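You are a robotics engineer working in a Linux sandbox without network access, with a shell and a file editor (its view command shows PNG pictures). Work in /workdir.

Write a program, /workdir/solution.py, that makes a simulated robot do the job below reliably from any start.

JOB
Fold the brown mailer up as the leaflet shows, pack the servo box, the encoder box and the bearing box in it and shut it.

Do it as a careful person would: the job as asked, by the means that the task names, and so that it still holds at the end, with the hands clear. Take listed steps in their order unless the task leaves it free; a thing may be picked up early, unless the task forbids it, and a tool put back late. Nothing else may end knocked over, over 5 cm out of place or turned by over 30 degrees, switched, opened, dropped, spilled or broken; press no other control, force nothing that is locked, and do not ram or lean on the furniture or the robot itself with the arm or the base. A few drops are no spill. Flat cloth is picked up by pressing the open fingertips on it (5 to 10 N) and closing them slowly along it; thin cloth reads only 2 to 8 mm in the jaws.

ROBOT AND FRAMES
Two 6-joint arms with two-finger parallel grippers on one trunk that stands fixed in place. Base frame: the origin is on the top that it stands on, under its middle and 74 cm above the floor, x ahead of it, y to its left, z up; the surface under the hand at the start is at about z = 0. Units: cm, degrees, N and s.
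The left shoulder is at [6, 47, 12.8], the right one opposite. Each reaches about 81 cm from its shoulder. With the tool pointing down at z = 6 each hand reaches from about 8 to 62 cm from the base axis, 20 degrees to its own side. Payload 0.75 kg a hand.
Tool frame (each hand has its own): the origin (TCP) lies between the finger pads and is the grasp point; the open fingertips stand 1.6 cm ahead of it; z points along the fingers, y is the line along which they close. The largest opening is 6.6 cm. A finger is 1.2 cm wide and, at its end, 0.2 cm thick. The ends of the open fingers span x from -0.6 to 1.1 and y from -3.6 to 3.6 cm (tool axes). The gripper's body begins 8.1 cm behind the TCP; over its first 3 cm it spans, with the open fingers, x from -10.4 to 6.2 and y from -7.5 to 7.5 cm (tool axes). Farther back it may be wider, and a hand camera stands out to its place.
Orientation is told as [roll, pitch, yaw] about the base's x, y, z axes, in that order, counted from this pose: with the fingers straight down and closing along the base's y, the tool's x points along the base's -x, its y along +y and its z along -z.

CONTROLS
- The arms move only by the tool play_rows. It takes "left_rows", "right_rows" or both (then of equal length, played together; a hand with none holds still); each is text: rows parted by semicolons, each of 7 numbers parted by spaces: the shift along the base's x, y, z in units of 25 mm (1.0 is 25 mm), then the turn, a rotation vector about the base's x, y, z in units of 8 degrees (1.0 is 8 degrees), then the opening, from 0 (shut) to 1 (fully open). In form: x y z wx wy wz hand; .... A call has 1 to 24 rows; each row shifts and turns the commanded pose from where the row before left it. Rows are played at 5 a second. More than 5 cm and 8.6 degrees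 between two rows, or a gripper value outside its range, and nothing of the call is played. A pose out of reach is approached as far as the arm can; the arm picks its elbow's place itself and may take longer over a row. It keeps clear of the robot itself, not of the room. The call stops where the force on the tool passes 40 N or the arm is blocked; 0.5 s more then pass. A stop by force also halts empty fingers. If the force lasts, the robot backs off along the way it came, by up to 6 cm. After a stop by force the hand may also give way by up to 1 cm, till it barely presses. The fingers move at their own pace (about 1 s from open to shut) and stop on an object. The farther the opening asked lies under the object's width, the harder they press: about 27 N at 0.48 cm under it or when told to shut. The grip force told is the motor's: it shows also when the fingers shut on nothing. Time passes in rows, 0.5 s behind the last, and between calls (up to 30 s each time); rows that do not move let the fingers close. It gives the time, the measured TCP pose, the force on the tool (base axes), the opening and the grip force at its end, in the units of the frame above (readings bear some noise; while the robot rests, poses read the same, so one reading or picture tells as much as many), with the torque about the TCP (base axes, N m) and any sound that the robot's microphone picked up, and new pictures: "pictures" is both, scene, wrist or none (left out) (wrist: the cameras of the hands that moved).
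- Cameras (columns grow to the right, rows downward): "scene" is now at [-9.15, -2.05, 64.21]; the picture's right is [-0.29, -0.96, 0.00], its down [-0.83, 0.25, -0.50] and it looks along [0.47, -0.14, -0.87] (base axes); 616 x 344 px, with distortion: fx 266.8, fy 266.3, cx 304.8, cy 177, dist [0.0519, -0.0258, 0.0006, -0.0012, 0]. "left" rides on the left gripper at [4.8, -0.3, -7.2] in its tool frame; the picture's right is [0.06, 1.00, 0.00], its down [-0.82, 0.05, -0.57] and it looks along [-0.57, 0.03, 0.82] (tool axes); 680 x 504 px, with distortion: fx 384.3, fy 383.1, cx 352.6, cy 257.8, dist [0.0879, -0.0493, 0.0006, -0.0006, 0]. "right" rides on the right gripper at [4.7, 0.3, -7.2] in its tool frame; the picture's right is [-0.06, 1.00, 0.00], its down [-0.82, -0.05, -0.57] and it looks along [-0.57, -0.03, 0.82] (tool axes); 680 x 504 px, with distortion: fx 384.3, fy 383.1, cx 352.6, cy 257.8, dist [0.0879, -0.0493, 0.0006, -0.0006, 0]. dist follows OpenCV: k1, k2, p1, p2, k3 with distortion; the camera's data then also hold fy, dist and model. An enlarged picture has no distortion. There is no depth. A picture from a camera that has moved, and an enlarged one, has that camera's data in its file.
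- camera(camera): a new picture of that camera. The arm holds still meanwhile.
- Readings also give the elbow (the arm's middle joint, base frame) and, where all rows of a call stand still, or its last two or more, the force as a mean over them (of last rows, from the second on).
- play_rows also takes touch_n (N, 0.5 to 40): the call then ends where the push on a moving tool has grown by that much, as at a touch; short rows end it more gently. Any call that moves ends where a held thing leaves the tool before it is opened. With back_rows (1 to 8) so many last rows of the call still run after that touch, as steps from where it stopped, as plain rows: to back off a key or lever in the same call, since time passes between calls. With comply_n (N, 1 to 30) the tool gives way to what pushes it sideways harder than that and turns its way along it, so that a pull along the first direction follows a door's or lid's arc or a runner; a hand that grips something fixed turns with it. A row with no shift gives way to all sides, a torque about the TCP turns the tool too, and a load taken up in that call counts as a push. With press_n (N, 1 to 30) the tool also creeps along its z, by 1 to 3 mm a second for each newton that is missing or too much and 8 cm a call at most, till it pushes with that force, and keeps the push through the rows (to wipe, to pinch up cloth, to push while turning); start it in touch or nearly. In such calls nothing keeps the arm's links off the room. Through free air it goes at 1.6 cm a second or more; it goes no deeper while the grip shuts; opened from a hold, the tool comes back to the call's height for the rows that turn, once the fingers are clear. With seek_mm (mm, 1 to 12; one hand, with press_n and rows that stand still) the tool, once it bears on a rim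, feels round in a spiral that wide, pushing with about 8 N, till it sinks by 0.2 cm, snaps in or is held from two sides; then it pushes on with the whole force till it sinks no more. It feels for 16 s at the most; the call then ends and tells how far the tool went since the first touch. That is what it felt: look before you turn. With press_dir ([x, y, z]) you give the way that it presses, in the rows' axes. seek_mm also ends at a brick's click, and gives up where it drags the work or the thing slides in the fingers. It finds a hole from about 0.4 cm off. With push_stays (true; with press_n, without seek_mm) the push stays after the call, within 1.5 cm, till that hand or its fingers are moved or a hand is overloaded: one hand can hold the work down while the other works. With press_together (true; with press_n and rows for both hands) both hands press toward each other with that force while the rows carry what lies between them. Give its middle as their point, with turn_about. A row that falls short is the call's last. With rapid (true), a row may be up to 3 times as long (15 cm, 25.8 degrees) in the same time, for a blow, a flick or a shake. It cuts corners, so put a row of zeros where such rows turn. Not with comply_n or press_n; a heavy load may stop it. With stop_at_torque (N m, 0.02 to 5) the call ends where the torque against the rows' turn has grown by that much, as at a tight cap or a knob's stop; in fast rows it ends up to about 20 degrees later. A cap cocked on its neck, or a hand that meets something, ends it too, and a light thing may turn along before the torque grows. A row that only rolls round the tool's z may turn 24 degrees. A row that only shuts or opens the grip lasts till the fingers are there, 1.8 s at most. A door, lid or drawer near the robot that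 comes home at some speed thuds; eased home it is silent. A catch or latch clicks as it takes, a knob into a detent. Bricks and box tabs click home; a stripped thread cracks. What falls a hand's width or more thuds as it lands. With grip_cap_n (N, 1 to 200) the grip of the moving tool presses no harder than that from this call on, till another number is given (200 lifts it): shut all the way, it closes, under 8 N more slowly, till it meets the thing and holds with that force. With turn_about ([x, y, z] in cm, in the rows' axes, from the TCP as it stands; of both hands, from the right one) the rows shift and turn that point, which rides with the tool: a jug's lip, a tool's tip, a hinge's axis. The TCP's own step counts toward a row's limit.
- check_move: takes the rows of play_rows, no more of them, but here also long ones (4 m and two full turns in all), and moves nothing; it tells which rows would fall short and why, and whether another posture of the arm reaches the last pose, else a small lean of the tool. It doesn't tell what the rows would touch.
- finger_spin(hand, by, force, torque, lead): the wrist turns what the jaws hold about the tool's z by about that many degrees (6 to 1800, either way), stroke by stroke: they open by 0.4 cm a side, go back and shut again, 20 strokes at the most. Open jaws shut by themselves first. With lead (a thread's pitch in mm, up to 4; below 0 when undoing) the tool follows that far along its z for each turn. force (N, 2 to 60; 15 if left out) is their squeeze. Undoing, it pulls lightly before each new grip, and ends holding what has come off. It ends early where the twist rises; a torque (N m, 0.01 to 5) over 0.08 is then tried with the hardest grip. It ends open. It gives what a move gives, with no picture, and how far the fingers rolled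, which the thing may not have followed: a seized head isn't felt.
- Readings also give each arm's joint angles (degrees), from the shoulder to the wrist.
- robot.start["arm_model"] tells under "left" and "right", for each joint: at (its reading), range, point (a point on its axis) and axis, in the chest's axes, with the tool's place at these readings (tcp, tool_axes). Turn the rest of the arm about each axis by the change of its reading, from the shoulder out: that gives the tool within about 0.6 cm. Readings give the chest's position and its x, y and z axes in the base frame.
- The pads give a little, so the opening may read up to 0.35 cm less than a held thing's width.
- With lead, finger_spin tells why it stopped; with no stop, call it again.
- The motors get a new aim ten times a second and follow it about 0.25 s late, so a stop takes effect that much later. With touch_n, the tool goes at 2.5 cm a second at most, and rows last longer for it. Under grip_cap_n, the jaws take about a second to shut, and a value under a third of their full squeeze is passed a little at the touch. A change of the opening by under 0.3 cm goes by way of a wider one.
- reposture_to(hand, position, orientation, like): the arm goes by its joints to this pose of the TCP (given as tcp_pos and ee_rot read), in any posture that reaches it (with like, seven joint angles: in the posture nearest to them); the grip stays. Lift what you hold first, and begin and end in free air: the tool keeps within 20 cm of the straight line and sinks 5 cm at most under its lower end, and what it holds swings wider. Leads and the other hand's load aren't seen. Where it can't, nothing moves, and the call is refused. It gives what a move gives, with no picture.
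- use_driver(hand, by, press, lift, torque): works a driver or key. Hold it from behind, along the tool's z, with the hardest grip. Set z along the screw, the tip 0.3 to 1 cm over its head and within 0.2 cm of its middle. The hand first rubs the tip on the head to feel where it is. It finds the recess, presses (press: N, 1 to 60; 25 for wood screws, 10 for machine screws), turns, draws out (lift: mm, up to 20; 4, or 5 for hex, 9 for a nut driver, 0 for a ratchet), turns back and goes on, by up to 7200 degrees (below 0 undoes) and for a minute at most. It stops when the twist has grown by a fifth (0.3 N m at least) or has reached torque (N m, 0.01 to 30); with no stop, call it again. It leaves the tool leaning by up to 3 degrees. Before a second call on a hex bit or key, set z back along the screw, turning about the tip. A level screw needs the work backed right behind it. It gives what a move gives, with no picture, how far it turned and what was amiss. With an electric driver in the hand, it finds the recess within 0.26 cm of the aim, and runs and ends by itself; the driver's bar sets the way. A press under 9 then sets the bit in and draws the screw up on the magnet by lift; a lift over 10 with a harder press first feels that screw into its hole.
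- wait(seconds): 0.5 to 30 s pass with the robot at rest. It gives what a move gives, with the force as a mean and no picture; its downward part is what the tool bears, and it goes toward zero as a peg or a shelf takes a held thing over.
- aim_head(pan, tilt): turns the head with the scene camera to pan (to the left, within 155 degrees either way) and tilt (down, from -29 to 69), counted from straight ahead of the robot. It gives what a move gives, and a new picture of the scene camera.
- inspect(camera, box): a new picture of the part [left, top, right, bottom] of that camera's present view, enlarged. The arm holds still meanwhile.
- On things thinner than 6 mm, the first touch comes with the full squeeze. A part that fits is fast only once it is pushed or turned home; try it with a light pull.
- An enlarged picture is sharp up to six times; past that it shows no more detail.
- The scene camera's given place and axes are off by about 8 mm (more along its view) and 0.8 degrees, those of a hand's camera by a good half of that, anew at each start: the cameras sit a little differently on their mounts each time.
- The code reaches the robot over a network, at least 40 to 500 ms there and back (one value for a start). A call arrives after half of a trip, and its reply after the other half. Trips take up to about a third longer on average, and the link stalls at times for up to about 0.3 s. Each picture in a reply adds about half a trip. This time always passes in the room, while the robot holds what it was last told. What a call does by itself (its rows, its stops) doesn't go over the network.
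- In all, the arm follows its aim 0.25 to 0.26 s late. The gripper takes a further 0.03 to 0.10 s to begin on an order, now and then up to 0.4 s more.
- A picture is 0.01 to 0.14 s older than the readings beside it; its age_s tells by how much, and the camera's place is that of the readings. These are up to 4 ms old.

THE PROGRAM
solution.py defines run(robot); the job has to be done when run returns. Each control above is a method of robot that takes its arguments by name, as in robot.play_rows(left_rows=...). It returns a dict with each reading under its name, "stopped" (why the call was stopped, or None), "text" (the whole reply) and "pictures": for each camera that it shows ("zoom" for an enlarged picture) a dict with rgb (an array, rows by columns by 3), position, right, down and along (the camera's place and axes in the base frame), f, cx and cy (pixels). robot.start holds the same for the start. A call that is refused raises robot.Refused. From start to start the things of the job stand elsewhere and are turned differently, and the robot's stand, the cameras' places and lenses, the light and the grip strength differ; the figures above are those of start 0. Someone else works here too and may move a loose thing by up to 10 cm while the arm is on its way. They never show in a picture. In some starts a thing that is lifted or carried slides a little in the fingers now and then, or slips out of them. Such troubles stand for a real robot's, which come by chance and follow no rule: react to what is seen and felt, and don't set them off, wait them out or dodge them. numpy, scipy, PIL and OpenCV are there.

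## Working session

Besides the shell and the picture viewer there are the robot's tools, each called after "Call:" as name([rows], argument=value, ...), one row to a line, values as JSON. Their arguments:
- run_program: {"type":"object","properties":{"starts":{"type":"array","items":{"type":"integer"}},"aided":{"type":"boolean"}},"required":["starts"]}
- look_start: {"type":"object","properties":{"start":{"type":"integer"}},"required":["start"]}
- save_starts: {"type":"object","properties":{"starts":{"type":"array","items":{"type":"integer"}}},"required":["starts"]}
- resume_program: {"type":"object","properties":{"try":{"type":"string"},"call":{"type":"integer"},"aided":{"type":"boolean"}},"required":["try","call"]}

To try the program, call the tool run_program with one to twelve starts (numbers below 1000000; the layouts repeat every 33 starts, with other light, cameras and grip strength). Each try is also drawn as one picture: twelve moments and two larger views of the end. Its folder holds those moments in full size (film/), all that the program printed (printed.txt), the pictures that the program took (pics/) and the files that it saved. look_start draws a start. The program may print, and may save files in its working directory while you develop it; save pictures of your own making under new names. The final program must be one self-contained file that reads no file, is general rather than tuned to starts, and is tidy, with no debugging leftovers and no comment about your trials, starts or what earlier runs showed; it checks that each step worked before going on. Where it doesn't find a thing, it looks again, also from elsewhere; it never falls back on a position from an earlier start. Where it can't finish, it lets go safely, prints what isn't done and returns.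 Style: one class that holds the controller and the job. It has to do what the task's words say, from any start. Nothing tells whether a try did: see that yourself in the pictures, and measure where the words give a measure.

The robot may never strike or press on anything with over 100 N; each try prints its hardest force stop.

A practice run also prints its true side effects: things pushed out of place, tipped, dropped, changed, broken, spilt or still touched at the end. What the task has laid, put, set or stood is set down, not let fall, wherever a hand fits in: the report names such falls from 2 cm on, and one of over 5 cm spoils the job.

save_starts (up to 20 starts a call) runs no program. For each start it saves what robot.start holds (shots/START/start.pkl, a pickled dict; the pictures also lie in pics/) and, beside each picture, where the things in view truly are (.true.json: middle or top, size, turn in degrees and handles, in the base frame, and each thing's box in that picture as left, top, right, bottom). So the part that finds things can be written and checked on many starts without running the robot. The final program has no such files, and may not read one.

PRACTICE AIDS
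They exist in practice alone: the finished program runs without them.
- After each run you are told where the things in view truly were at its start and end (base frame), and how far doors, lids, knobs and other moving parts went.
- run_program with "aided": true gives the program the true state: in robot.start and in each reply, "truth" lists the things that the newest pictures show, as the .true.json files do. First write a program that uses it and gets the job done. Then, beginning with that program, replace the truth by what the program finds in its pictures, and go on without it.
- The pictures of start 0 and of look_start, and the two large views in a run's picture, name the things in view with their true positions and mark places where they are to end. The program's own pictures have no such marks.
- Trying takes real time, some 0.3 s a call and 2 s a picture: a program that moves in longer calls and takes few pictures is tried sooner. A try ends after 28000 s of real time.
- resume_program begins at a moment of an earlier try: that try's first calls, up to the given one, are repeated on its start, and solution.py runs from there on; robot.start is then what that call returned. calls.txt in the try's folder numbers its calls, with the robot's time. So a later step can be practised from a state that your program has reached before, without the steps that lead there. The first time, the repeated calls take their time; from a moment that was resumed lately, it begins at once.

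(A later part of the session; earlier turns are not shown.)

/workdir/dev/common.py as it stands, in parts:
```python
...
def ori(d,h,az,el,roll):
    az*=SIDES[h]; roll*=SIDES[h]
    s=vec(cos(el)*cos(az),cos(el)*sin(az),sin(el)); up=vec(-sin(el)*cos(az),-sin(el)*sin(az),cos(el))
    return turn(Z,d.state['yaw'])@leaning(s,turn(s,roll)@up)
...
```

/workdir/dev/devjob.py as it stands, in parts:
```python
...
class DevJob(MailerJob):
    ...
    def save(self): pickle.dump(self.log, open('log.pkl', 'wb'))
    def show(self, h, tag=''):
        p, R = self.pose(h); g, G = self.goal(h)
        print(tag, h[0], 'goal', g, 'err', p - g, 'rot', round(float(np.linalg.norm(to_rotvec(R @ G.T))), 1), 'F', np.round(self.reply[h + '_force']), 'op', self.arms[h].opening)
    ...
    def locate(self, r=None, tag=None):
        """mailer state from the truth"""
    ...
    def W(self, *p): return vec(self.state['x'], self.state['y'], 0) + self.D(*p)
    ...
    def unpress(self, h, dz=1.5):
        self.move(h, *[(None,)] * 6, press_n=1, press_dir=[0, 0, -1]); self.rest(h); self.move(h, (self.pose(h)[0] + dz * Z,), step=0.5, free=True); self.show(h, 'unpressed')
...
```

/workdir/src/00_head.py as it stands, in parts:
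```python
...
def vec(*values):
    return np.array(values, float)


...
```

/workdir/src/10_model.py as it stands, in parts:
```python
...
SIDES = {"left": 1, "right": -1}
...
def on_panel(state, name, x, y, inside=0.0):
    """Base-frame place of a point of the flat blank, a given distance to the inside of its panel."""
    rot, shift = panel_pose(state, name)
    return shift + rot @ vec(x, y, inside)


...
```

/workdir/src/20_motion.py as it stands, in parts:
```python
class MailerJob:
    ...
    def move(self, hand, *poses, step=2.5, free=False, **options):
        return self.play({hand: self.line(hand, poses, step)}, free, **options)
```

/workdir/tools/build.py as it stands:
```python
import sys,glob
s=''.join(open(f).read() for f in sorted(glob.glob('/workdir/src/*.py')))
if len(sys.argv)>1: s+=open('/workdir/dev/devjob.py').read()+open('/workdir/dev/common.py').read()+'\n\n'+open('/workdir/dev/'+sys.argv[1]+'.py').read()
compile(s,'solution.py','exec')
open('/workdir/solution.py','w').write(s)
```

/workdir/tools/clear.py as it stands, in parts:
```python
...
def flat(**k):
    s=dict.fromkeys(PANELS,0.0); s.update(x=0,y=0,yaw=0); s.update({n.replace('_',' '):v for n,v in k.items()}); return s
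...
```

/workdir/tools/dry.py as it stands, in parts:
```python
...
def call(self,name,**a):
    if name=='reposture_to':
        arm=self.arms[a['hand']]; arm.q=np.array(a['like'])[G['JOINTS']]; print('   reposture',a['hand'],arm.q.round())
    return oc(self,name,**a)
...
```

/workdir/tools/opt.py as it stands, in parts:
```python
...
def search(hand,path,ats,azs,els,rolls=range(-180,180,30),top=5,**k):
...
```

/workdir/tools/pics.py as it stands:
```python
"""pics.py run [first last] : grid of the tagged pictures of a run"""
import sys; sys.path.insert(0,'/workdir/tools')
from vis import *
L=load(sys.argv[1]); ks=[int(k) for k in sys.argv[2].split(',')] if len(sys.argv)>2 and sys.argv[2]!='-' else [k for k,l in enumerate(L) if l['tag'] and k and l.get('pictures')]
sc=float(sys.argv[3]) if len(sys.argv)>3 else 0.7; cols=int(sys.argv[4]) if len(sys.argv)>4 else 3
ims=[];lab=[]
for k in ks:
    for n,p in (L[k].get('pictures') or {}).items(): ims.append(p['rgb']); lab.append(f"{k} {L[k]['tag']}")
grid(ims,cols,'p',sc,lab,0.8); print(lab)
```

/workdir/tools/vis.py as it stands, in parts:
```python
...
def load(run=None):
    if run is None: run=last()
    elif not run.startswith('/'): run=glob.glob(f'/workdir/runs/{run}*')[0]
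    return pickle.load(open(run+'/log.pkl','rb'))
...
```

```bash
cd /workdir; python3 - <<'EOF'
import pickle
L=pickle.load(open('runs/044_start1/log.pkl','rb'))
base=set(L[258].keys())
for k in range(247,271):
    t=L[k]['text']; ex=[l for l in t.split('\n') if not l.startswith(('left','right','chest','head','time','stops','truth'))]
    print(k,ex[:3] if L[k]['call']!='inspect' else '', [x for x in L[k] if x not in base and L[k]['call']!='inspect'])
print([t for t in L[270]['truth'] if 'left inner' in t['name'] or t['name']=='brown mailer'])
EOF
python3 tools/pics.py 044 248,250,253,270 0.8 2
```

```text
247 [] []
248  []
249 [] []
250  []
251 ['stopped in row 8 (right hand): the held thing left the tool; the commanded pose is now the measured one'] ['stopped in row 8 (right hand)']
252 [] []
253  []
254 [] []
255 [] []
256  []
257  []
258 [] []
259  []
260 [] []
261  []
262 [] []
263  []
264 [] []
265 [] []
266  []
267 [] []
268  []
269 [] []
270  []
[{'name': 'brown mailer', 'centre': [34.9, -1.0, 0.2], 'size': [21.6, 13.3, 0.3], 'yaw': 91.0, 'tilt': 0, 'foot_top_z': [0.0, 0.3]}, {'name': 'brown mailer left inner wall', 'centre': [35.1, -11.1, 4.0], 'handles': [[35.1, -11.1, 1.2]], 'moves': 'turns', 'axis': [-1.0, -0.01, 0.0], 'pivot': [35.1, -11.2, 7.6], 'now': 101.5, 'shut_open': [90.0, 0.0]}]
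['270 opened']
```

View /workdir/view/p.png

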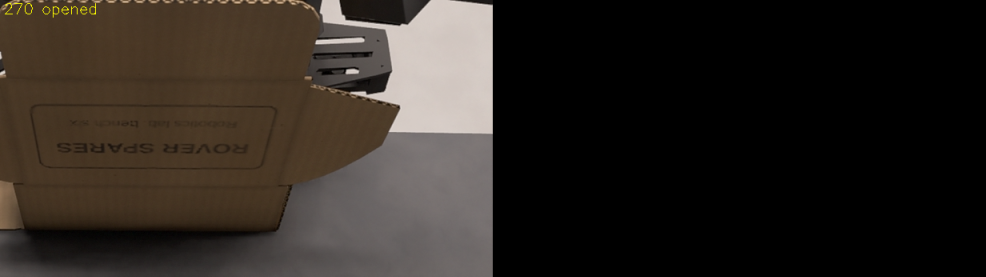

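```bash
cd /workdir; cat > dev/e28.py <<'EOF'
def run(robot):
    d = DevJob(robot,('044',270)); h='right'; sg=-1
    try:
        d.locate(); R=ori(d,h,90,90,90)
        def P(y,z): return d.W(1,sg*y,z)
        d.move(h,(P(10.5,7),R,4.2),free=True); d.move(h,(P(10.5,11),R,4.2),free=True); d.locate(tag='clear'); d.show(h)
        d.tag='wrist'; d.call('camera',camera='left'); d.call('camera',camera='right'); d.tag=''
        d.move(h,(P(10.3,9),R,0),free=True); d.move(h,(P(10.3,8.3),R,0),step=.4); d.show(h)
        for n in (3,8,14):
            d.move(h,*[(None,)]*5,press_n=n,press_dir=[0,0,-1]); d.locate(tag='press%d'%n); d.show(h); print(d.log[-2]['text'].split('\n')[-3:])
        d.unpress(h); d.locate(tag='free'); d.call('wait',seconds=10); d.locate(tag='later')
    finally: d.save()
EOF
python3 tools/build.py e28 && python3 tools/dry.py 044 270 2>&1 | tail -2
```

```text
['']
['']
```

Call:
resume_program(try="044_start1", call=270, aided=true)

```text
start 1: the program ran to its end; ended at 595 s after 19 calls; force stops 0; side effects: spares is still touched; spares left inner is still touched; picture: runs/045_start1/film.png
truly, at the start (base frame, cm): brown mailer middle [19.6, -4.1, 0.2], turned 90.0 degrees; servo box middle [28.1, -50.8, 0.9], turned 49.0 degrees; brown mailer inside top [19.2, -4.2, 0.3], turned 90.0 degrees; encoder box middle [31.8, 18.3, 0.8], turned 112.0 degrees; bearing box middle [1.8, 20.1, 0.8], turned 39.0 degrees; brown mailer right front ear middle [29.6, 9.4, 0.2], turned to -0.0 degrees (shut 90.0, open 0.0); brown mailer right outer wall middle [19.4, 10.4, 0.2], turned to -0.0 degrees (shut 90.0, open 0.0); brown mailer front wall middle [29.8, -4.1, 0.2], turned to 0.0 degrees (shut 90.0, open 0.0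); brown mailer right wall top middle [19.4, 14.3, 0.2], turned to 0.0 degrees (shut 90.0, open 0.0); brown mailer left front ear middle [29.8, -17.6, 0.2], turned to -0.0 degrees (shut 90.0, open 0.0); brown mailer right inner wall middle [19.4, 18.3, 0.2], turned to 0.0 degrees (shut 90.0, open 0.0); brown mailer left inner wall middle [19.7, -26.6, 0.2], turned to 0.0 degrees (shut 90.0, open 0.0); brown mailer left wall top middle [19.7, -22.6, 0.2], turned to 0.0 degrees (shut 90.0, open 0.0); brown mailer left outer wall middle [19.7, -18.6, 0.2], turned to 0.0 degrees (shut 90.0, open 0.0); brown mailer right back ear middle [9.3, 9.3, 0.2], turned to 0.0 degrees (shut 90.0, open 0.0); brown mailer back wall middle [9.2, -4.2, 0.2], turned to -0.0 degrees (shut 90.0, open 0.0)
truly, at the end (base frame, cm): brown mailer middle [34.9, -1.0, 0.2], turned 91.0 degrees; servo box middle [28.1, -50.8, 0.9], turned 49.0 degrees; brown mailer inside top [34.5, -1.0, 0.3], turned 91.0 degrees; encoder box middle [-1.6, 29.2, 0.8], turned 80.0 degrees; bearing box middle [1.8, 20.1, 0.8], turned 39.0 degrees; brown mailer left wall top middle [35.0, -11.5, 7.5], turned to 87.3 degrees (shut 90.0, open 0.0); brown mailer left inner wall middle [35.0, -11.2, 3.9], turned to 92.2 degrees (shut 90.0, open 0.0); brown mailer left outer wall middle [35.0, -11.9, 3.8], turned to 89.6 degrees (shut 90.0, open 0.0); brown mailer front wall middle [41.6, -1.0, 3.8], turned to 89.3 degrees (shut 90.0, open 0.0); brown mailer right front ear middle [38.5, 9.4, 3.7], turned to 92.8 degrees (shut 90.0, open 0.0); brown mailer right back ear middle [31.0, 9.1, 3.9], turned to 96.1 degrees (shut 90.0, open 0.0); brown mailer back wall middle [28.1, -1.1, 3.8], turned to 86.5 degrees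 (shut 90.0, open 0.0); brown mailer left lid wing middle [27.6, -13.5, 14.0], turned to 0.5 degrees (shut 90.0, open 0.0); brown mailer right outer wall middle [34.8, 13.5, 0.2], turned to 0.3 degrees (shut 90.0, open 0.0); brown mailer lid middle [27.4, -1.1, 13.9], turned to -0.3 degrees (shut 90.0, open 0.0); brown mailer right wall top middle [34.8, 17.5, 0.2], turned to 0.5 degrees (shut 90.0, open 0.0)
truly, parts that move: brown mailer right front ear turns from 90 (shut) to 0 (open) degrees: -0 at the start, -0 to 92.8 on the way, 92.8 at the end; brown mailer right outer wall turns from 90 (shut) to 0 (open) degrees: -0 at the start, -0 to 0.3 on the way, 0.3 at the end; brown mailer front wall turns from 90 (shut) to 0 (open) degrees: 0 at the start, 0 to 89.4 on the way, 89.3 at the end; brown mailer right wall top turns from 90 (shut) to 0 (open) degrees: 0 at the start, 0 to 0.5 on the way, 0.5 at the end; brown mailer left front ear turns from 90 (shut) to 0 (open) degrees: -0 at the start, -0 to -0 on the way, -0 at the end; brown mailer right inner wall turns from 90 (shut) to 0 (open) degrees: 0 at the start, 0 to 0 on the way, 0 at the end; brown mailer left inner wall turns from 90 (shut) to 0 (open) degrees: 0 at the start, 0 to 109.6 on the way, 92.2 at the end; brown mailer left wall top turns from 90 (shut) to 0 (open) degrees: 0 at the start, 0 to 97.8 on the way, 87.3 at the end
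  #274 clear Lbackear=96 Lfrontear=93 Rinner=101 Rlidwing=1 Router=90 Rwalltop=79 back=86 front=89 ([34.9, -1.0, 0.2], 91.0, 0)
 r goal [ 36.08 -11.48  11.  ] err [-0.13  0.19 -0.09] rot 0.3 F [ 2.  0. -8.] op 4.24
 r goal [ 36.08 -11.28   8.3 ] err [-0.24  0.04 -0.43] rot 0.4 F [3. 2. 5.] op 0.0
  #280 press3 Lbackear=96 Lfrontear=93 Rinner=100 Rlidwing=1 Router=90 Rwalltop=79 back=86 front=89 ([34.9, -1.0, 0.2], 91.0, 0)
 r goal [ 36.08 -11.28   8.3 ] err [ 0.    0.16 -0.23] rot 0.9 F [11. 14.  1.] op 0.0
['chest position: [-0.0, 0.01, 12.82]', 'chest axes: [[1.0, 0.0, 0.0003], [0.0, 1.0, 0.0], [-0.0003, 0.0, 1.0]]', 'head pan, tilt: [0.0, 68.8]']
  SOUND 281 heard click, click
  #282 press8 Lbackear=96 Lfrontear=93 Rinner=97 Rlidwing=1 Router=90 Rwalltop=83 back=86 front=89 ([34.9, -1.0, 0.2], 91.0, 0)
 r goal [ 36.08 -11.28   8.3 ] err [ 0.01  0.26 -0.84] rot 0.9 F [-1.  0. 15.] op 0.0
['chest axes: [[1.0, 0.0, 0.0004], [0.0, 1.0, 0.0], [-0.0004, 0.0, 1.0]]', 'head pan, tilt: [0.0, 68.8]', 'heard: click, click']
  #284 press14 Lbackear=96 Lfrontear=93 Rinner=96 Router=90 Rwalltop=83 back=86 front=89 ([35.0, -1.0, 0.2], 91.0, 0)
 r goal [ 36.08 -11.28   8.3 ] err [ 0.19  0.34 -1.29] rot 2.8 F [4. 7. 9.] op 0.0
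['chest position: [-0.0, 0.01, 12.82]', 'chest axes: [[1.0, 0.0, 0.0004], [0.0, 1.0, 0.0], [-0.0004, 0.0, 1.0]]', 'head pan, tilt: [0.0, 68.8]']
unpressed r goal [ 36.17 -10.71   7.9 ] err [-0.33 -0.28 -0.98] rot 1.5 F [-1.  1. -8.] op 0.0
  #287 free Lbackear=96 Lfrontear=93 Rinner=92 Router=90 Rwalltop=87 back=86 front=89 ([34.9, -1.0, 0.2], 91.0, 0)
  #289 later Lbackear=96 Lfrontear=93 Rinner=92 Router=90 Rwalltop=87 back=86 front=89 ([34.9, -1.0, 0.2], 91.0, 0)
```

```bash
cd /workdir
cat > /tmp/c1.py <<'EOF'
exec(open('/workdir/tools/opt.py').read())
ats=[(29,0),(35,0)]
def st(**k):
    s=flat(back=88,front=90); s.update({f'{a} {w}':90 for a in SIDES for w in('front ear','back ear','outer','top','inner')}); s.update({n.replace('_',' '):v for n,v in k.items()}); return s
print('holder, own wall done, own wing flat / folded')
for wing in (0,97):
  for p in ((0.5,2),(1,3),(1.5,1)):
    print(wing,p)
    search('left',[(st(left_wing=wing,right_wing=160 if wing else 0),vec(*p,z)) for z in (.5,4,8)]+[(st(left_wing=wing,right_wing=125 if wing else 0),vec(*p,.5))],ats,range(10,111,20),(60,70,80),top=3,skip=('floor',))
print('wing')
for phs in ((-25,0,30),(60,90),(120,165)):
    path=[]
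    for ph in phs:
        s=st(left_wing=ph); p=on_panel(s,'left wing',-18.2,9.67+3.9,-.7); path.append((st(left_wing=max(ph,0)),p))
        if ph<0: path.append((st(),p+vec(0,4,0)))
    print(phs,[p[1].round(1).tolist() for p in path]); search('left',path,ats,range(40,131,10),(5,15,25,35,45),bare=2,top=4)
EOF
python3 /tmp/c1.py
```

```text
holder, own wall done, own wing flat / folded
0 (0.5, 2)
   1.32 az 50 el 80 roll 150  reach
   1.11 az 70 el 80 roll 120  body:Ltop
   0.97 az 50 el 80 roll 90  body:Ltop
0 (1, 3)
   1.44 az 50 el 80 roll 150  body:Ltop
   1.41 az 70 el 80 roll 150  body:Ltop
   1.34 az 50 el 80 roll -180  body:lid
0 (1.5, 1)
   1.23 az 70 el 80 roll 150  reach
   1.16 az 70 el 80 roll 60  body:front
   0.97 az 70 el 80 roll 90  body:Ltop
97 (0.5, 2)
   0.97 az 50 el 80 roll 90  body:Ltop
   0.81 az 70 el 80 roll 90  body:Lwing
   0.70 az 30 el 80 roll -120  reach
97 (1, 3)
   1.00 az 50 el 80 roll 120  body:Lwing
   0.94 az 30 el 80 roll -120  reach
   0.93 az 30 el 80 roll 60  reach
97 (1.5, 1)
   1.16 az 70 el 80 roll 60  body:front
   0.97 az 70 el 80 roll 90  body:Ltop
   0.93 az 90 el 80 roll 60  body:Ltop
wing
(-25, 0, 30) [[-9.3, 12.9, 11.6], [-9.3, 16.9, 11.6], [-7.8, 13.6, 11.7], [-5.7, 13.4, 11.7]]
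   1.39 az 130 el 25 roll -30  folded
   1.39 az 130 el 25 roll -60  folded
   1.39 az 130 el 25 roll 0  folded
   1.38 az 130 el 25 roll -90  folded
(60, 90) [[-4.0, 12.2, 11.8], [-3.2, 10.4, 11.8]]
   3.00 az 70 el 5 roll 90  body:
   3.00 az 70 el 5 roll 30  body:
   3.00 az 70 el 5 roll 0  body:
   3.00 az 70 el 5 roll -120  body:
(120, 165) [[-3.3, 8.3, 11.8], [-5.4, 6.1, 11.8]]
   3.00 az 40 el 35 roll -180  body:
   3.00 az 40 el 25 roll 120  body:
   3.00 az 40 el 25 roll 0  body:
   3.00 az 40 el 25 roll -30  body:
```

```bash
cd /workdir; ls; ls src dev tools; wc -l src/* dev/common.py dev/devjob.py
```

```text
dev
pics
runs
shots
solution.py
src
start0
tools
view
dev:
base.py
common.py
devjob.py
e1.py
e10.py
e11.py
e12.py
e13.py
e14.py
e15.py
e16.py
e17.py
e18.py
e19.py
e2.py
e20.py
e21.py
e22.py
e23.py
e24.py
e25.py
e26.py
e27.py
e28.py
e3.py
e4.py
e5.py
e6.py
e7.py
e8.py
e9.py
kin.py
model.py

src:
00_head.py
10_model.py
20_motion.py

tools:
build.py
calfit.py
calls.py
camfit.py
clear.py
dry.py
fitarm.py
fitkp.py
geo.py
leaf.py
opt.py
pics.py
tr.py
vis.py
where.py
  107 src/00_head.py
   64 src/10_model.py
  156 src/20_motion.py
   87 dev/common.py
  106 dev/devjob.py
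  520 total
```

```bash
cd /workdir; cat src/00_head.py src/10_model.py src/20_motion.py
```

```text
"""Folds a roll-end mailer from its flat blank, packs three small boxes in it and shuts it.

Units are cm and degrees. The mailer's own frame has its origin in the middle of the floor,
x toward the front wall (the one with the notch) and z up.
"""
from types import SimpleNamespace

import cv2
import numpy as np
from scipy.optimize import least_squares
from scipy.spatial.transform import Rotation

HANDS = ("left", "right")
JOINTS = [0, 1, 3, 4, 5, 6]
FULL_OPENING = 6.6
TIP = 1.6
X, Y, Z = np.eye(3)

# How far each joint trails its aim: dead band, its growth with the weight's torque, and sag.
DEAD_BAND = np.array([0.2, 0.42, 0.45, 0.32, 0.3, 0.32])
DEAD_BAND_PER_NM = np.array([0, 0.12, 0, 0, 0, 0])
SAG_PER_NM = np.array([0, 0.22, 0.08, 0.66, 0.3, 0])


class Failure(Exception):
    """A step did not work and cannot be made good."""


def vec(*values):
    return np.array(values, float)


def unit(v):
    v = np.asarray(v, float)
    return v / np.linalg.norm(v)


def cos(degrees):
    return np.cos(np.radians(degrees))


def sin(degrees):
    return np.sin(np.radians(degrees))


def skew(v):
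    return np.array([[0, -v[2], v[1]], [v[2], 0, -v[0]], [-v[1], v[0], 0]])


def turn(axis, degrees):
    """Rotation matrix about a unit axis."""
    k = skew(axis)
    return np.eye(3) + sin(degrees) * k + (1 - cos(degrees)) * k @ k


def from_rotvec(degrees):
    return Rotation.from_rotvec(degrees, degrees=True).as_matrix()


def to_rotvec(matrix):
    return Rotation.from_matrix(matrix).as_rotvec(degrees=True)


def tool_axes(along, closing):
    """Tool orientation with the fingers along one direction and closing along another."""
    z = unit(along)
    y = unit(closing - z * np.dot(closing, z))
    return np.column_stack([np.cross(y, z), y, z])


def read_axes(roll_pitch_yaw):
    return Rotation.from_euler("xyz", roll_pitch_yaw, degrees=True).as_matrix() @ np.diag([-1.0, 1, -1])


def forward(arm, q):
    """TCP, tool axes, joint points and joint axes of an arm at the joint angles q."""
    rot, shift = np.eye(3), np.zeros(3)
    points, axes = np.empty((6, 3)), np.empty((6, 3))
    for i in range(6):
        points[i], axes[i] = rot @ arm.points[i] + shift, rot @ arm.axes[i]
        rot = rot @ turn(arm.axes[i], q[i] - arm.at[i])
        shift = points[i] - rot @ arm.points[i]
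    return rot @ arm.tcp + shift, rot @ arm.tool, points, axes


def inverse(arm, tcp, tool, q):
    """Joint angles near q that bring the TCP to a pose, and what is left of the error."""
    q = np.array(q, float)
    for _ in range(40):
        place, rot, points, axes = forward(arm, q)
        error = np.r_[tcp - place, 20 * np.radians(to_rotvec(tool @ rot.T))]
        if np.linalg.norm(error) < 2e-3:
            break
        jac = np.vstack([np.cross(axes, place - points).T, 20 * axes.T])
        step = np.degrees(jac.T @ np.linalg.solve(jac @ jac.T + 0.01 * np.eye(6), error))
        q += step / max(1, np.abs(step).max() / 20)
    return q, np.linalg.norm(error)


def weight_torque(arm, q):
    """Torque (N m) of the arm's own weight about each joint."""
    tcp, tool, points, axes = forward(arm, q)
    torque = np.zeros(6)
    for centre, mass, count in ((points[2], 0.8, 2), (points[4], 0.6, 3), (tcp - 12 * tool[:, 2], 0.7, 6)):
        lever = centre - points[:count]
        torque[:count] += 0.0981 * mass * (lever[:, 0] * axes[:count, 1] - lever[:, 1] * axes[:count, 0])
    return torque
CARD = 0.3
WALL_X, EAR_Y, SIDE_Y, TOP_Y, INNER_Y, END_Y = 6.65, 10.5, 10.82, 18.15, 18.81, 25.9
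FRONT_X, LID_X, TUCK_X, WING_Y = 13.9, -14.0, -26.85, 9.67
SIDES = {"left": 1, "right": -1}


def blank_panels():
    """The panels of the flat blank: parent, a point of the crease, the way out from it, and outline."""
    def mirrored(half):
        return half + [(x, -y) for x, y in half[::-1]]

    def across(half):
        return half + [(-x, y) for x, y in half[::-1]]

    notch = [(FRONT_X - 1.05 * cos(a), 1.05 * sin(a)) for a in (15, 50, 90)]
    panels = {
        "floor": (None, (0, 0), (1, 0), mirrored([(WALL_X, SIDE_Y), (-WALL_X, SIDE_Y)])),
        "front": ("floor", (WALL_X, 0), (1, 0), mirrored(notch + [(FRONT_X, EAR_Y), (WALL_X, EAR_Y)])),
        "back": ("floor", (-WALL_X, 0), (-1, 0), mirrored([(-WALL_X, EAR_Y), (LID_X, EAR_Y)])),
        "lid": ("back", (LID_X, 0), (-1, 0), mirrored([(LID_X, WING_Y), (TUCK_X, WING_Y)])),
        "tuck": ("lid", (TUCK_X, 0), (-1, 0),
                 mirrored([(TUCK_X, 9.25), (-31.6, 9.25), (-32.6, 8.98), (-33.33, 8.25), (-33.6, 7.25)]))}
    ear = [(13.72, EAR_Y), (13.55, 14.25), (12.15, 16.75), (7.35, 16.75), (6.95, 16.35), (6.95, EAR_Y)]
    wing = [(-14.2, WING_Y), (-14.4, 11.2), (-15.3, 12.6), (-17.0, 14.2), (-19.9, 16.1), (-24.2, 16.1), (-26.3, WING_Y)]
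    tabs = [(6.35, INNER_Y), (6.1, END_Y), (4.75, END_Y), (4.6, 26.15), (2.4, 26.15), (2.25, END_Y)]
    for side, sign in SIDES.items():
        for name, parent, crease, outline in (
                ("front ear", "front", EAR_Y, ear), ("back ear", "back", EAR_Y, [(-x, y) for x, y in ear]),
                ("wing", "lid", WING_Y, wing), ("outer", "floor", SIDE_Y, across([(6.8, SIDE_Y), (6.8, TOP_Y)])),
                ("top", f"{side} outer", TOP_Y, across([(6.35, TOP_Y), (6.35, INNER_Y)])),
                ("inner", f"{side} top", INNER_Y, across(tabs))):
            panels[f"{side} {name}"] = (parent, (0, sign * crease), (0, sign), [(x, sign * y) for x, y in outline])
    return {name: SimpleNamespace(parent=parent, crease=vec(*crease, 0), axis=np.cross(vec(*way, 0), Z),
                                  outline=np.array(outline, float))
            for name, (parent, crease, way, outline) in panels.items()}


PANELS = blank_panels()


def panel_pose(state, name):
    """Rotation and shift that take a panel's middle plane from the flat blank to where it is.

    A state holds the floor's place under "x", "y" and "yaw", and each crease's angle under its panel's name.
    """
    panel = PANELS[name]
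    if panel.parent is None:
        return turn(Z, state["yaw"]), vec(state["x"], state["y"], CARD / 2)
    rot, shift = panel_pose(state, panel.parent)
    folded = rot @ turn(panel.axis, state[name])
    return folded, shift + (rot - folded) @ panel.crease


def on_panel(state, name, x, y, inside=0.0):
    """Base-frame place of a point of the flat blank, a given distance to the inside of its panel."""
    rot, shift = panel_pose(state, name)
    return shift + rot @ vec(x, y, inside)


def leaning(shaft, housing):
    """Tool axes with the wrist in one direction from the fingertips and the bulky housing toward another."""
    return tool_axes(-unit(shaft), np.cross(shaft, housing))




class MailerJob:
    """The controller of both arms and the job that it does with them."""

    def __init__(self, robot):
        self.robot = robot
        self.reply = robot.start
        self.arms = {hand: self.describe_arm(hand) for hand in HANDS}

    # ---------------------------------------------------------------- readings

    def describe_arm(self, hand):
        start = self.robot.start
        model, chest = start["arm_model"][hand], np.array(start["chest position"])
        axes = np.array(model["axis"])[JOINTS]
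        arm = SimpleNamespace(
            at=np.array(model["at"])[JOINTS], limits=np.array(model["range"])[JOINTS],
            points=np.array(model["point"])[JOINTS] + chest, axes=axes / np.linalg.norm(axes, axis=1)[:, None],
            tcp=np.array(model["tcp"]) + chest, tool=Rotation.from_matrix(np.array(model["tool_axes"]).T).as_matrix(),
            offsets=np.zeros(6), mount=np.zeros(6), opening=start[hand + "_opening"], trust=0.0)
        arm.q = arm.at.copy()
        arm.aim = arm.q - SAG_PER_NM * weight_torque(arm, arm.q)
        arm.asked = min(arm.opening, FULL_OPENING)
        arm.goal = arm.q.copy()
        return arm

    def call(self, name, **args):
        """Calls a control and takes in the readings that come back."""
        reply = getattr(self.robot, name)(**args)
        if "left_tcp_pos" in reply:
            self.reply = reply
            for hand, arm in self.arms.items():
                q = np.array(reply[hand + "_joint angles"])[JOINTS]
                exact, _ = inverse(arm, np.array(reply[hand + "_tcp_pos"]), read_axes(reply[hand + "_ee_rot"]), q)
                arm.q = exact if np.abs(exact - q).max() < 0.5 else q
                arm.opening = reply[hand + "_opening"]
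        return reply

    def pose(self, hand):
        """Where the middle of the fingertips truly is, and the tool's axes."""
        arm = self.arms[hand]
        tcp, tool = forward(arm, arm.q + arm.offsets)[:2]
        return tcp + TIP * tool[:, 2], tool

    def goal(self, hand):
        """The fingertips' pose that the last move was meant to end in."""
        arm = self.arms[hand]
        tcp, tool = forward(arm, arm.goal + arm.offsets)[:2]
        return tcp + TIP * tool[:, 2], tool

    # ---------------------------------------------------------------- motion

    def line(self, hand, poses, step=2.5):
        """Joint path (with openings) along straight lines through poses (tip, axes, opening)."""
        arm = self.arms[hand]
        (tip, tool), opening, q = self.goal(hand), arm.asked, arm.goal + arm.offsets
        path = []
        for pose in poses:
            to_tip, to_tool, to_opening = (tuple(pose) + (None, None))[:3]
            to_tip = tip if to_tip is None else np.asarray(to_tip, float)
            to_tool = tool if to_tool is None else to_tool
            opening = opening if to_opening is None else to_opening
            swing = to_rotvec(to_tool @ tool.T)
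            count = int(np.ceil(max(np.linalg.norm(to_tip - tip) / step, np.linalg.norm(swing) / 5, 1e-9)))
            for share in np.arange(1, count + 1) / count:
                axes = from_rotvec(swing * share) @ tool
                q, error = inverse(arm, tip + (to_tip - tip) * share - TIP * axes[:, 2], axes, q)
                if error > 0.3 or np.any(np.abs(q - arm.offsets - arm.limits.mean(1)) > np.ptp(arm.limits, axis=1) / 2):
                    raise Failure(f"the {hand} hand cannot reach {np.round(to_tip, 1)}")
                path.append((q - arm.offsets, opening))
            tip, tool = to_tip, to_tool
        return path

    def posture(self, hand, tip, tool, bend=1):
        """Joint angles that bring the fingertips to a pose, with the wrist bent down (1) or up (-1)."""
        arm = self.arms[hand]
        for roll in (0, 90, -90):
            q, error = inverse(arm, tip - TIP * tool[:, 2], tool, arm.at * vec(1, 1, 1, 0, 1, 0) + vec(0, 0, 0, roll, 0, 0))
            if sin(q[4]) * bend < 0:
                q[3:] = q[3] + 180, -q[4], q[5] + 180
            q = (q - arm.offsets + 180) % 360 - 180
            if error < 0.05 and np.all((arm.limits[:, 0] < q) & (q < arm.limits[:, 1])):
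                return q
        raise Failure(f"the {hand} hand cannot reach {np.round(tip, 1)}")

    def swing(self, hand, end, opening=None):
        """Joint path on which all joints turn evenly to the angles given."""
        arm = self.arms[hand]
        start = arm.goal
        poses = [forward(arm, start + (end - start) * share)[:2] for share in np.linspace(0, 1, 11)]
        pace = max(max(np.linalg.norm(b[0] - a[0]) / 3.5, np.linalg.norm(to_rotvec(b[1] @ a[1].T)) / 6.5)
                   for a, b in zip(poses, poses[1:]))
        count = int(np.ceil(max(10 * pace, np.abs(end - start).max() / 9, 1)))
        return [(start + (end - start) * k / count, arm.asked if opening is None else opening) for k in range(1, count + 1)]

    def rows(self, arm, path):
        """Rows that make the arm follow a joint path, with its lag and sag made up for."""
        tcp, tool = forward(arm, arm.aim)[:2]
        last, rows = arm.q, []
        torque = weight_torque(arm, last)
        side = np.clip((arm.aim + SAG_PER_NM * torque - last) / (DEAD_BAND + DEAD_BAND_PER_NM * abs(torque)), -1, 1)
        for q, opening in path:
            torque = weight_torque(arm, q)
            side = np.clip(side + (q - last) / 0.06, -1, 1)
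            aim = q + side * (DEAD_BAND + DEAD_BAND_PER_NM * abs(torque)) - SAG_PER_NM * torque
            to_tcp, to_tool = forward(arm, aim)[:2]
            shift, swing = to_tcp - tcp, to_rotvec(to_tool @ tool.T)
            excess = max(1, np.linalg.norm(shift) / 4.9, np.linalg.norm(swing) / 8.5)
            shift, swing = shift / excess, swing / excess
            tcp, tool, last = tcp + shift, from_rotvec(swing) @ tool, q
            rows.append(" ".join(f"{v:.4f}" for v in (*shift / 2.5, *swing / 8, opening / FULL_OPENING)))
        arm.aim = inverse(arm, tcp, tool, aim)[0]
        arm.goal, arm.asked = path[-1]
        return ";".join(rows)

    def play(self, paths, free=False, **options):
        """Plays joint paths, one for each hand named. Tells whether they ran to their end."""
        length = max(len(path) for path in paths.values())
        paths = {hand: path + path[-1:] * (length - len(path)) for hand, path in paths.items()}
        for first in range(0, length, 24):
            before = {hand: self.arms[hand].q for hand in paths}
            rows = {hand + "_rows": self.rows(self.arms[hand], path[first:first + 24]) for hand, path in paths.items()}
            reply = self.call("play_rows", **rows, **options)
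            if reply["stopped"]:
                for hand in HANDS:
                    self.rest(hand)
                return False
            for hand in paths:
                arm = self.arms[hand]
                if free or any(key.startswith(hand + " hand out of reach") for key in reply):
                    moved = np.abs(arm.q - before[hand]) > 0.3
                    arm.aim += np.where(moved, (arm.q - arm.goal) * (1 - 0.7 * arm.trust), 0)
                    arm.trust = max(arm.trust, float(moved[:3].all()))
        return True

    def rest(self, hand):
        """Takes the place where an arm has come to rest as its goal."""
        arm = self.arms[hand]
        arm.aim = arm.q - SAG_PER_NM * weight_torque(arm, arm.q)
        arm.goal, arm.trust = arm.q.copy(), 0.0

    def go(self, hand, tip, tool, opening=None, bend=1):
        """Moves through free air to a pose, by the joints where the wrist has to bend over to its other side."""
        arm = self.arms[hand]
        q = self.posture(hand, np.asarray(tip, float), tool, bend)
        if q[4] * arm.q[4] < 0:
            tcp, axes = forward(arm, q)[:2]
            angles = Rotation.from_matrix(axes @ np.diag([-1.0, 1, -1])).as_euler("xyz", degrees=True)
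            self.call("reposture_to", hand=hand, position=tcp.tolist(), orientation=angles.tolist(),
                      like=np.insert(q, 2, 0).tolist())
            arm.aim, arm.goal, arm.trust = q, arm.q.copy(), 0.0
        return self.play({hand: self.swing(hand, q, opening)}, free=True)

    def move(self, hand, *poses, step=2.5, free=False, **options):
        return self.play({hand: self.line(hand, poses, step)}, free, **options)
```

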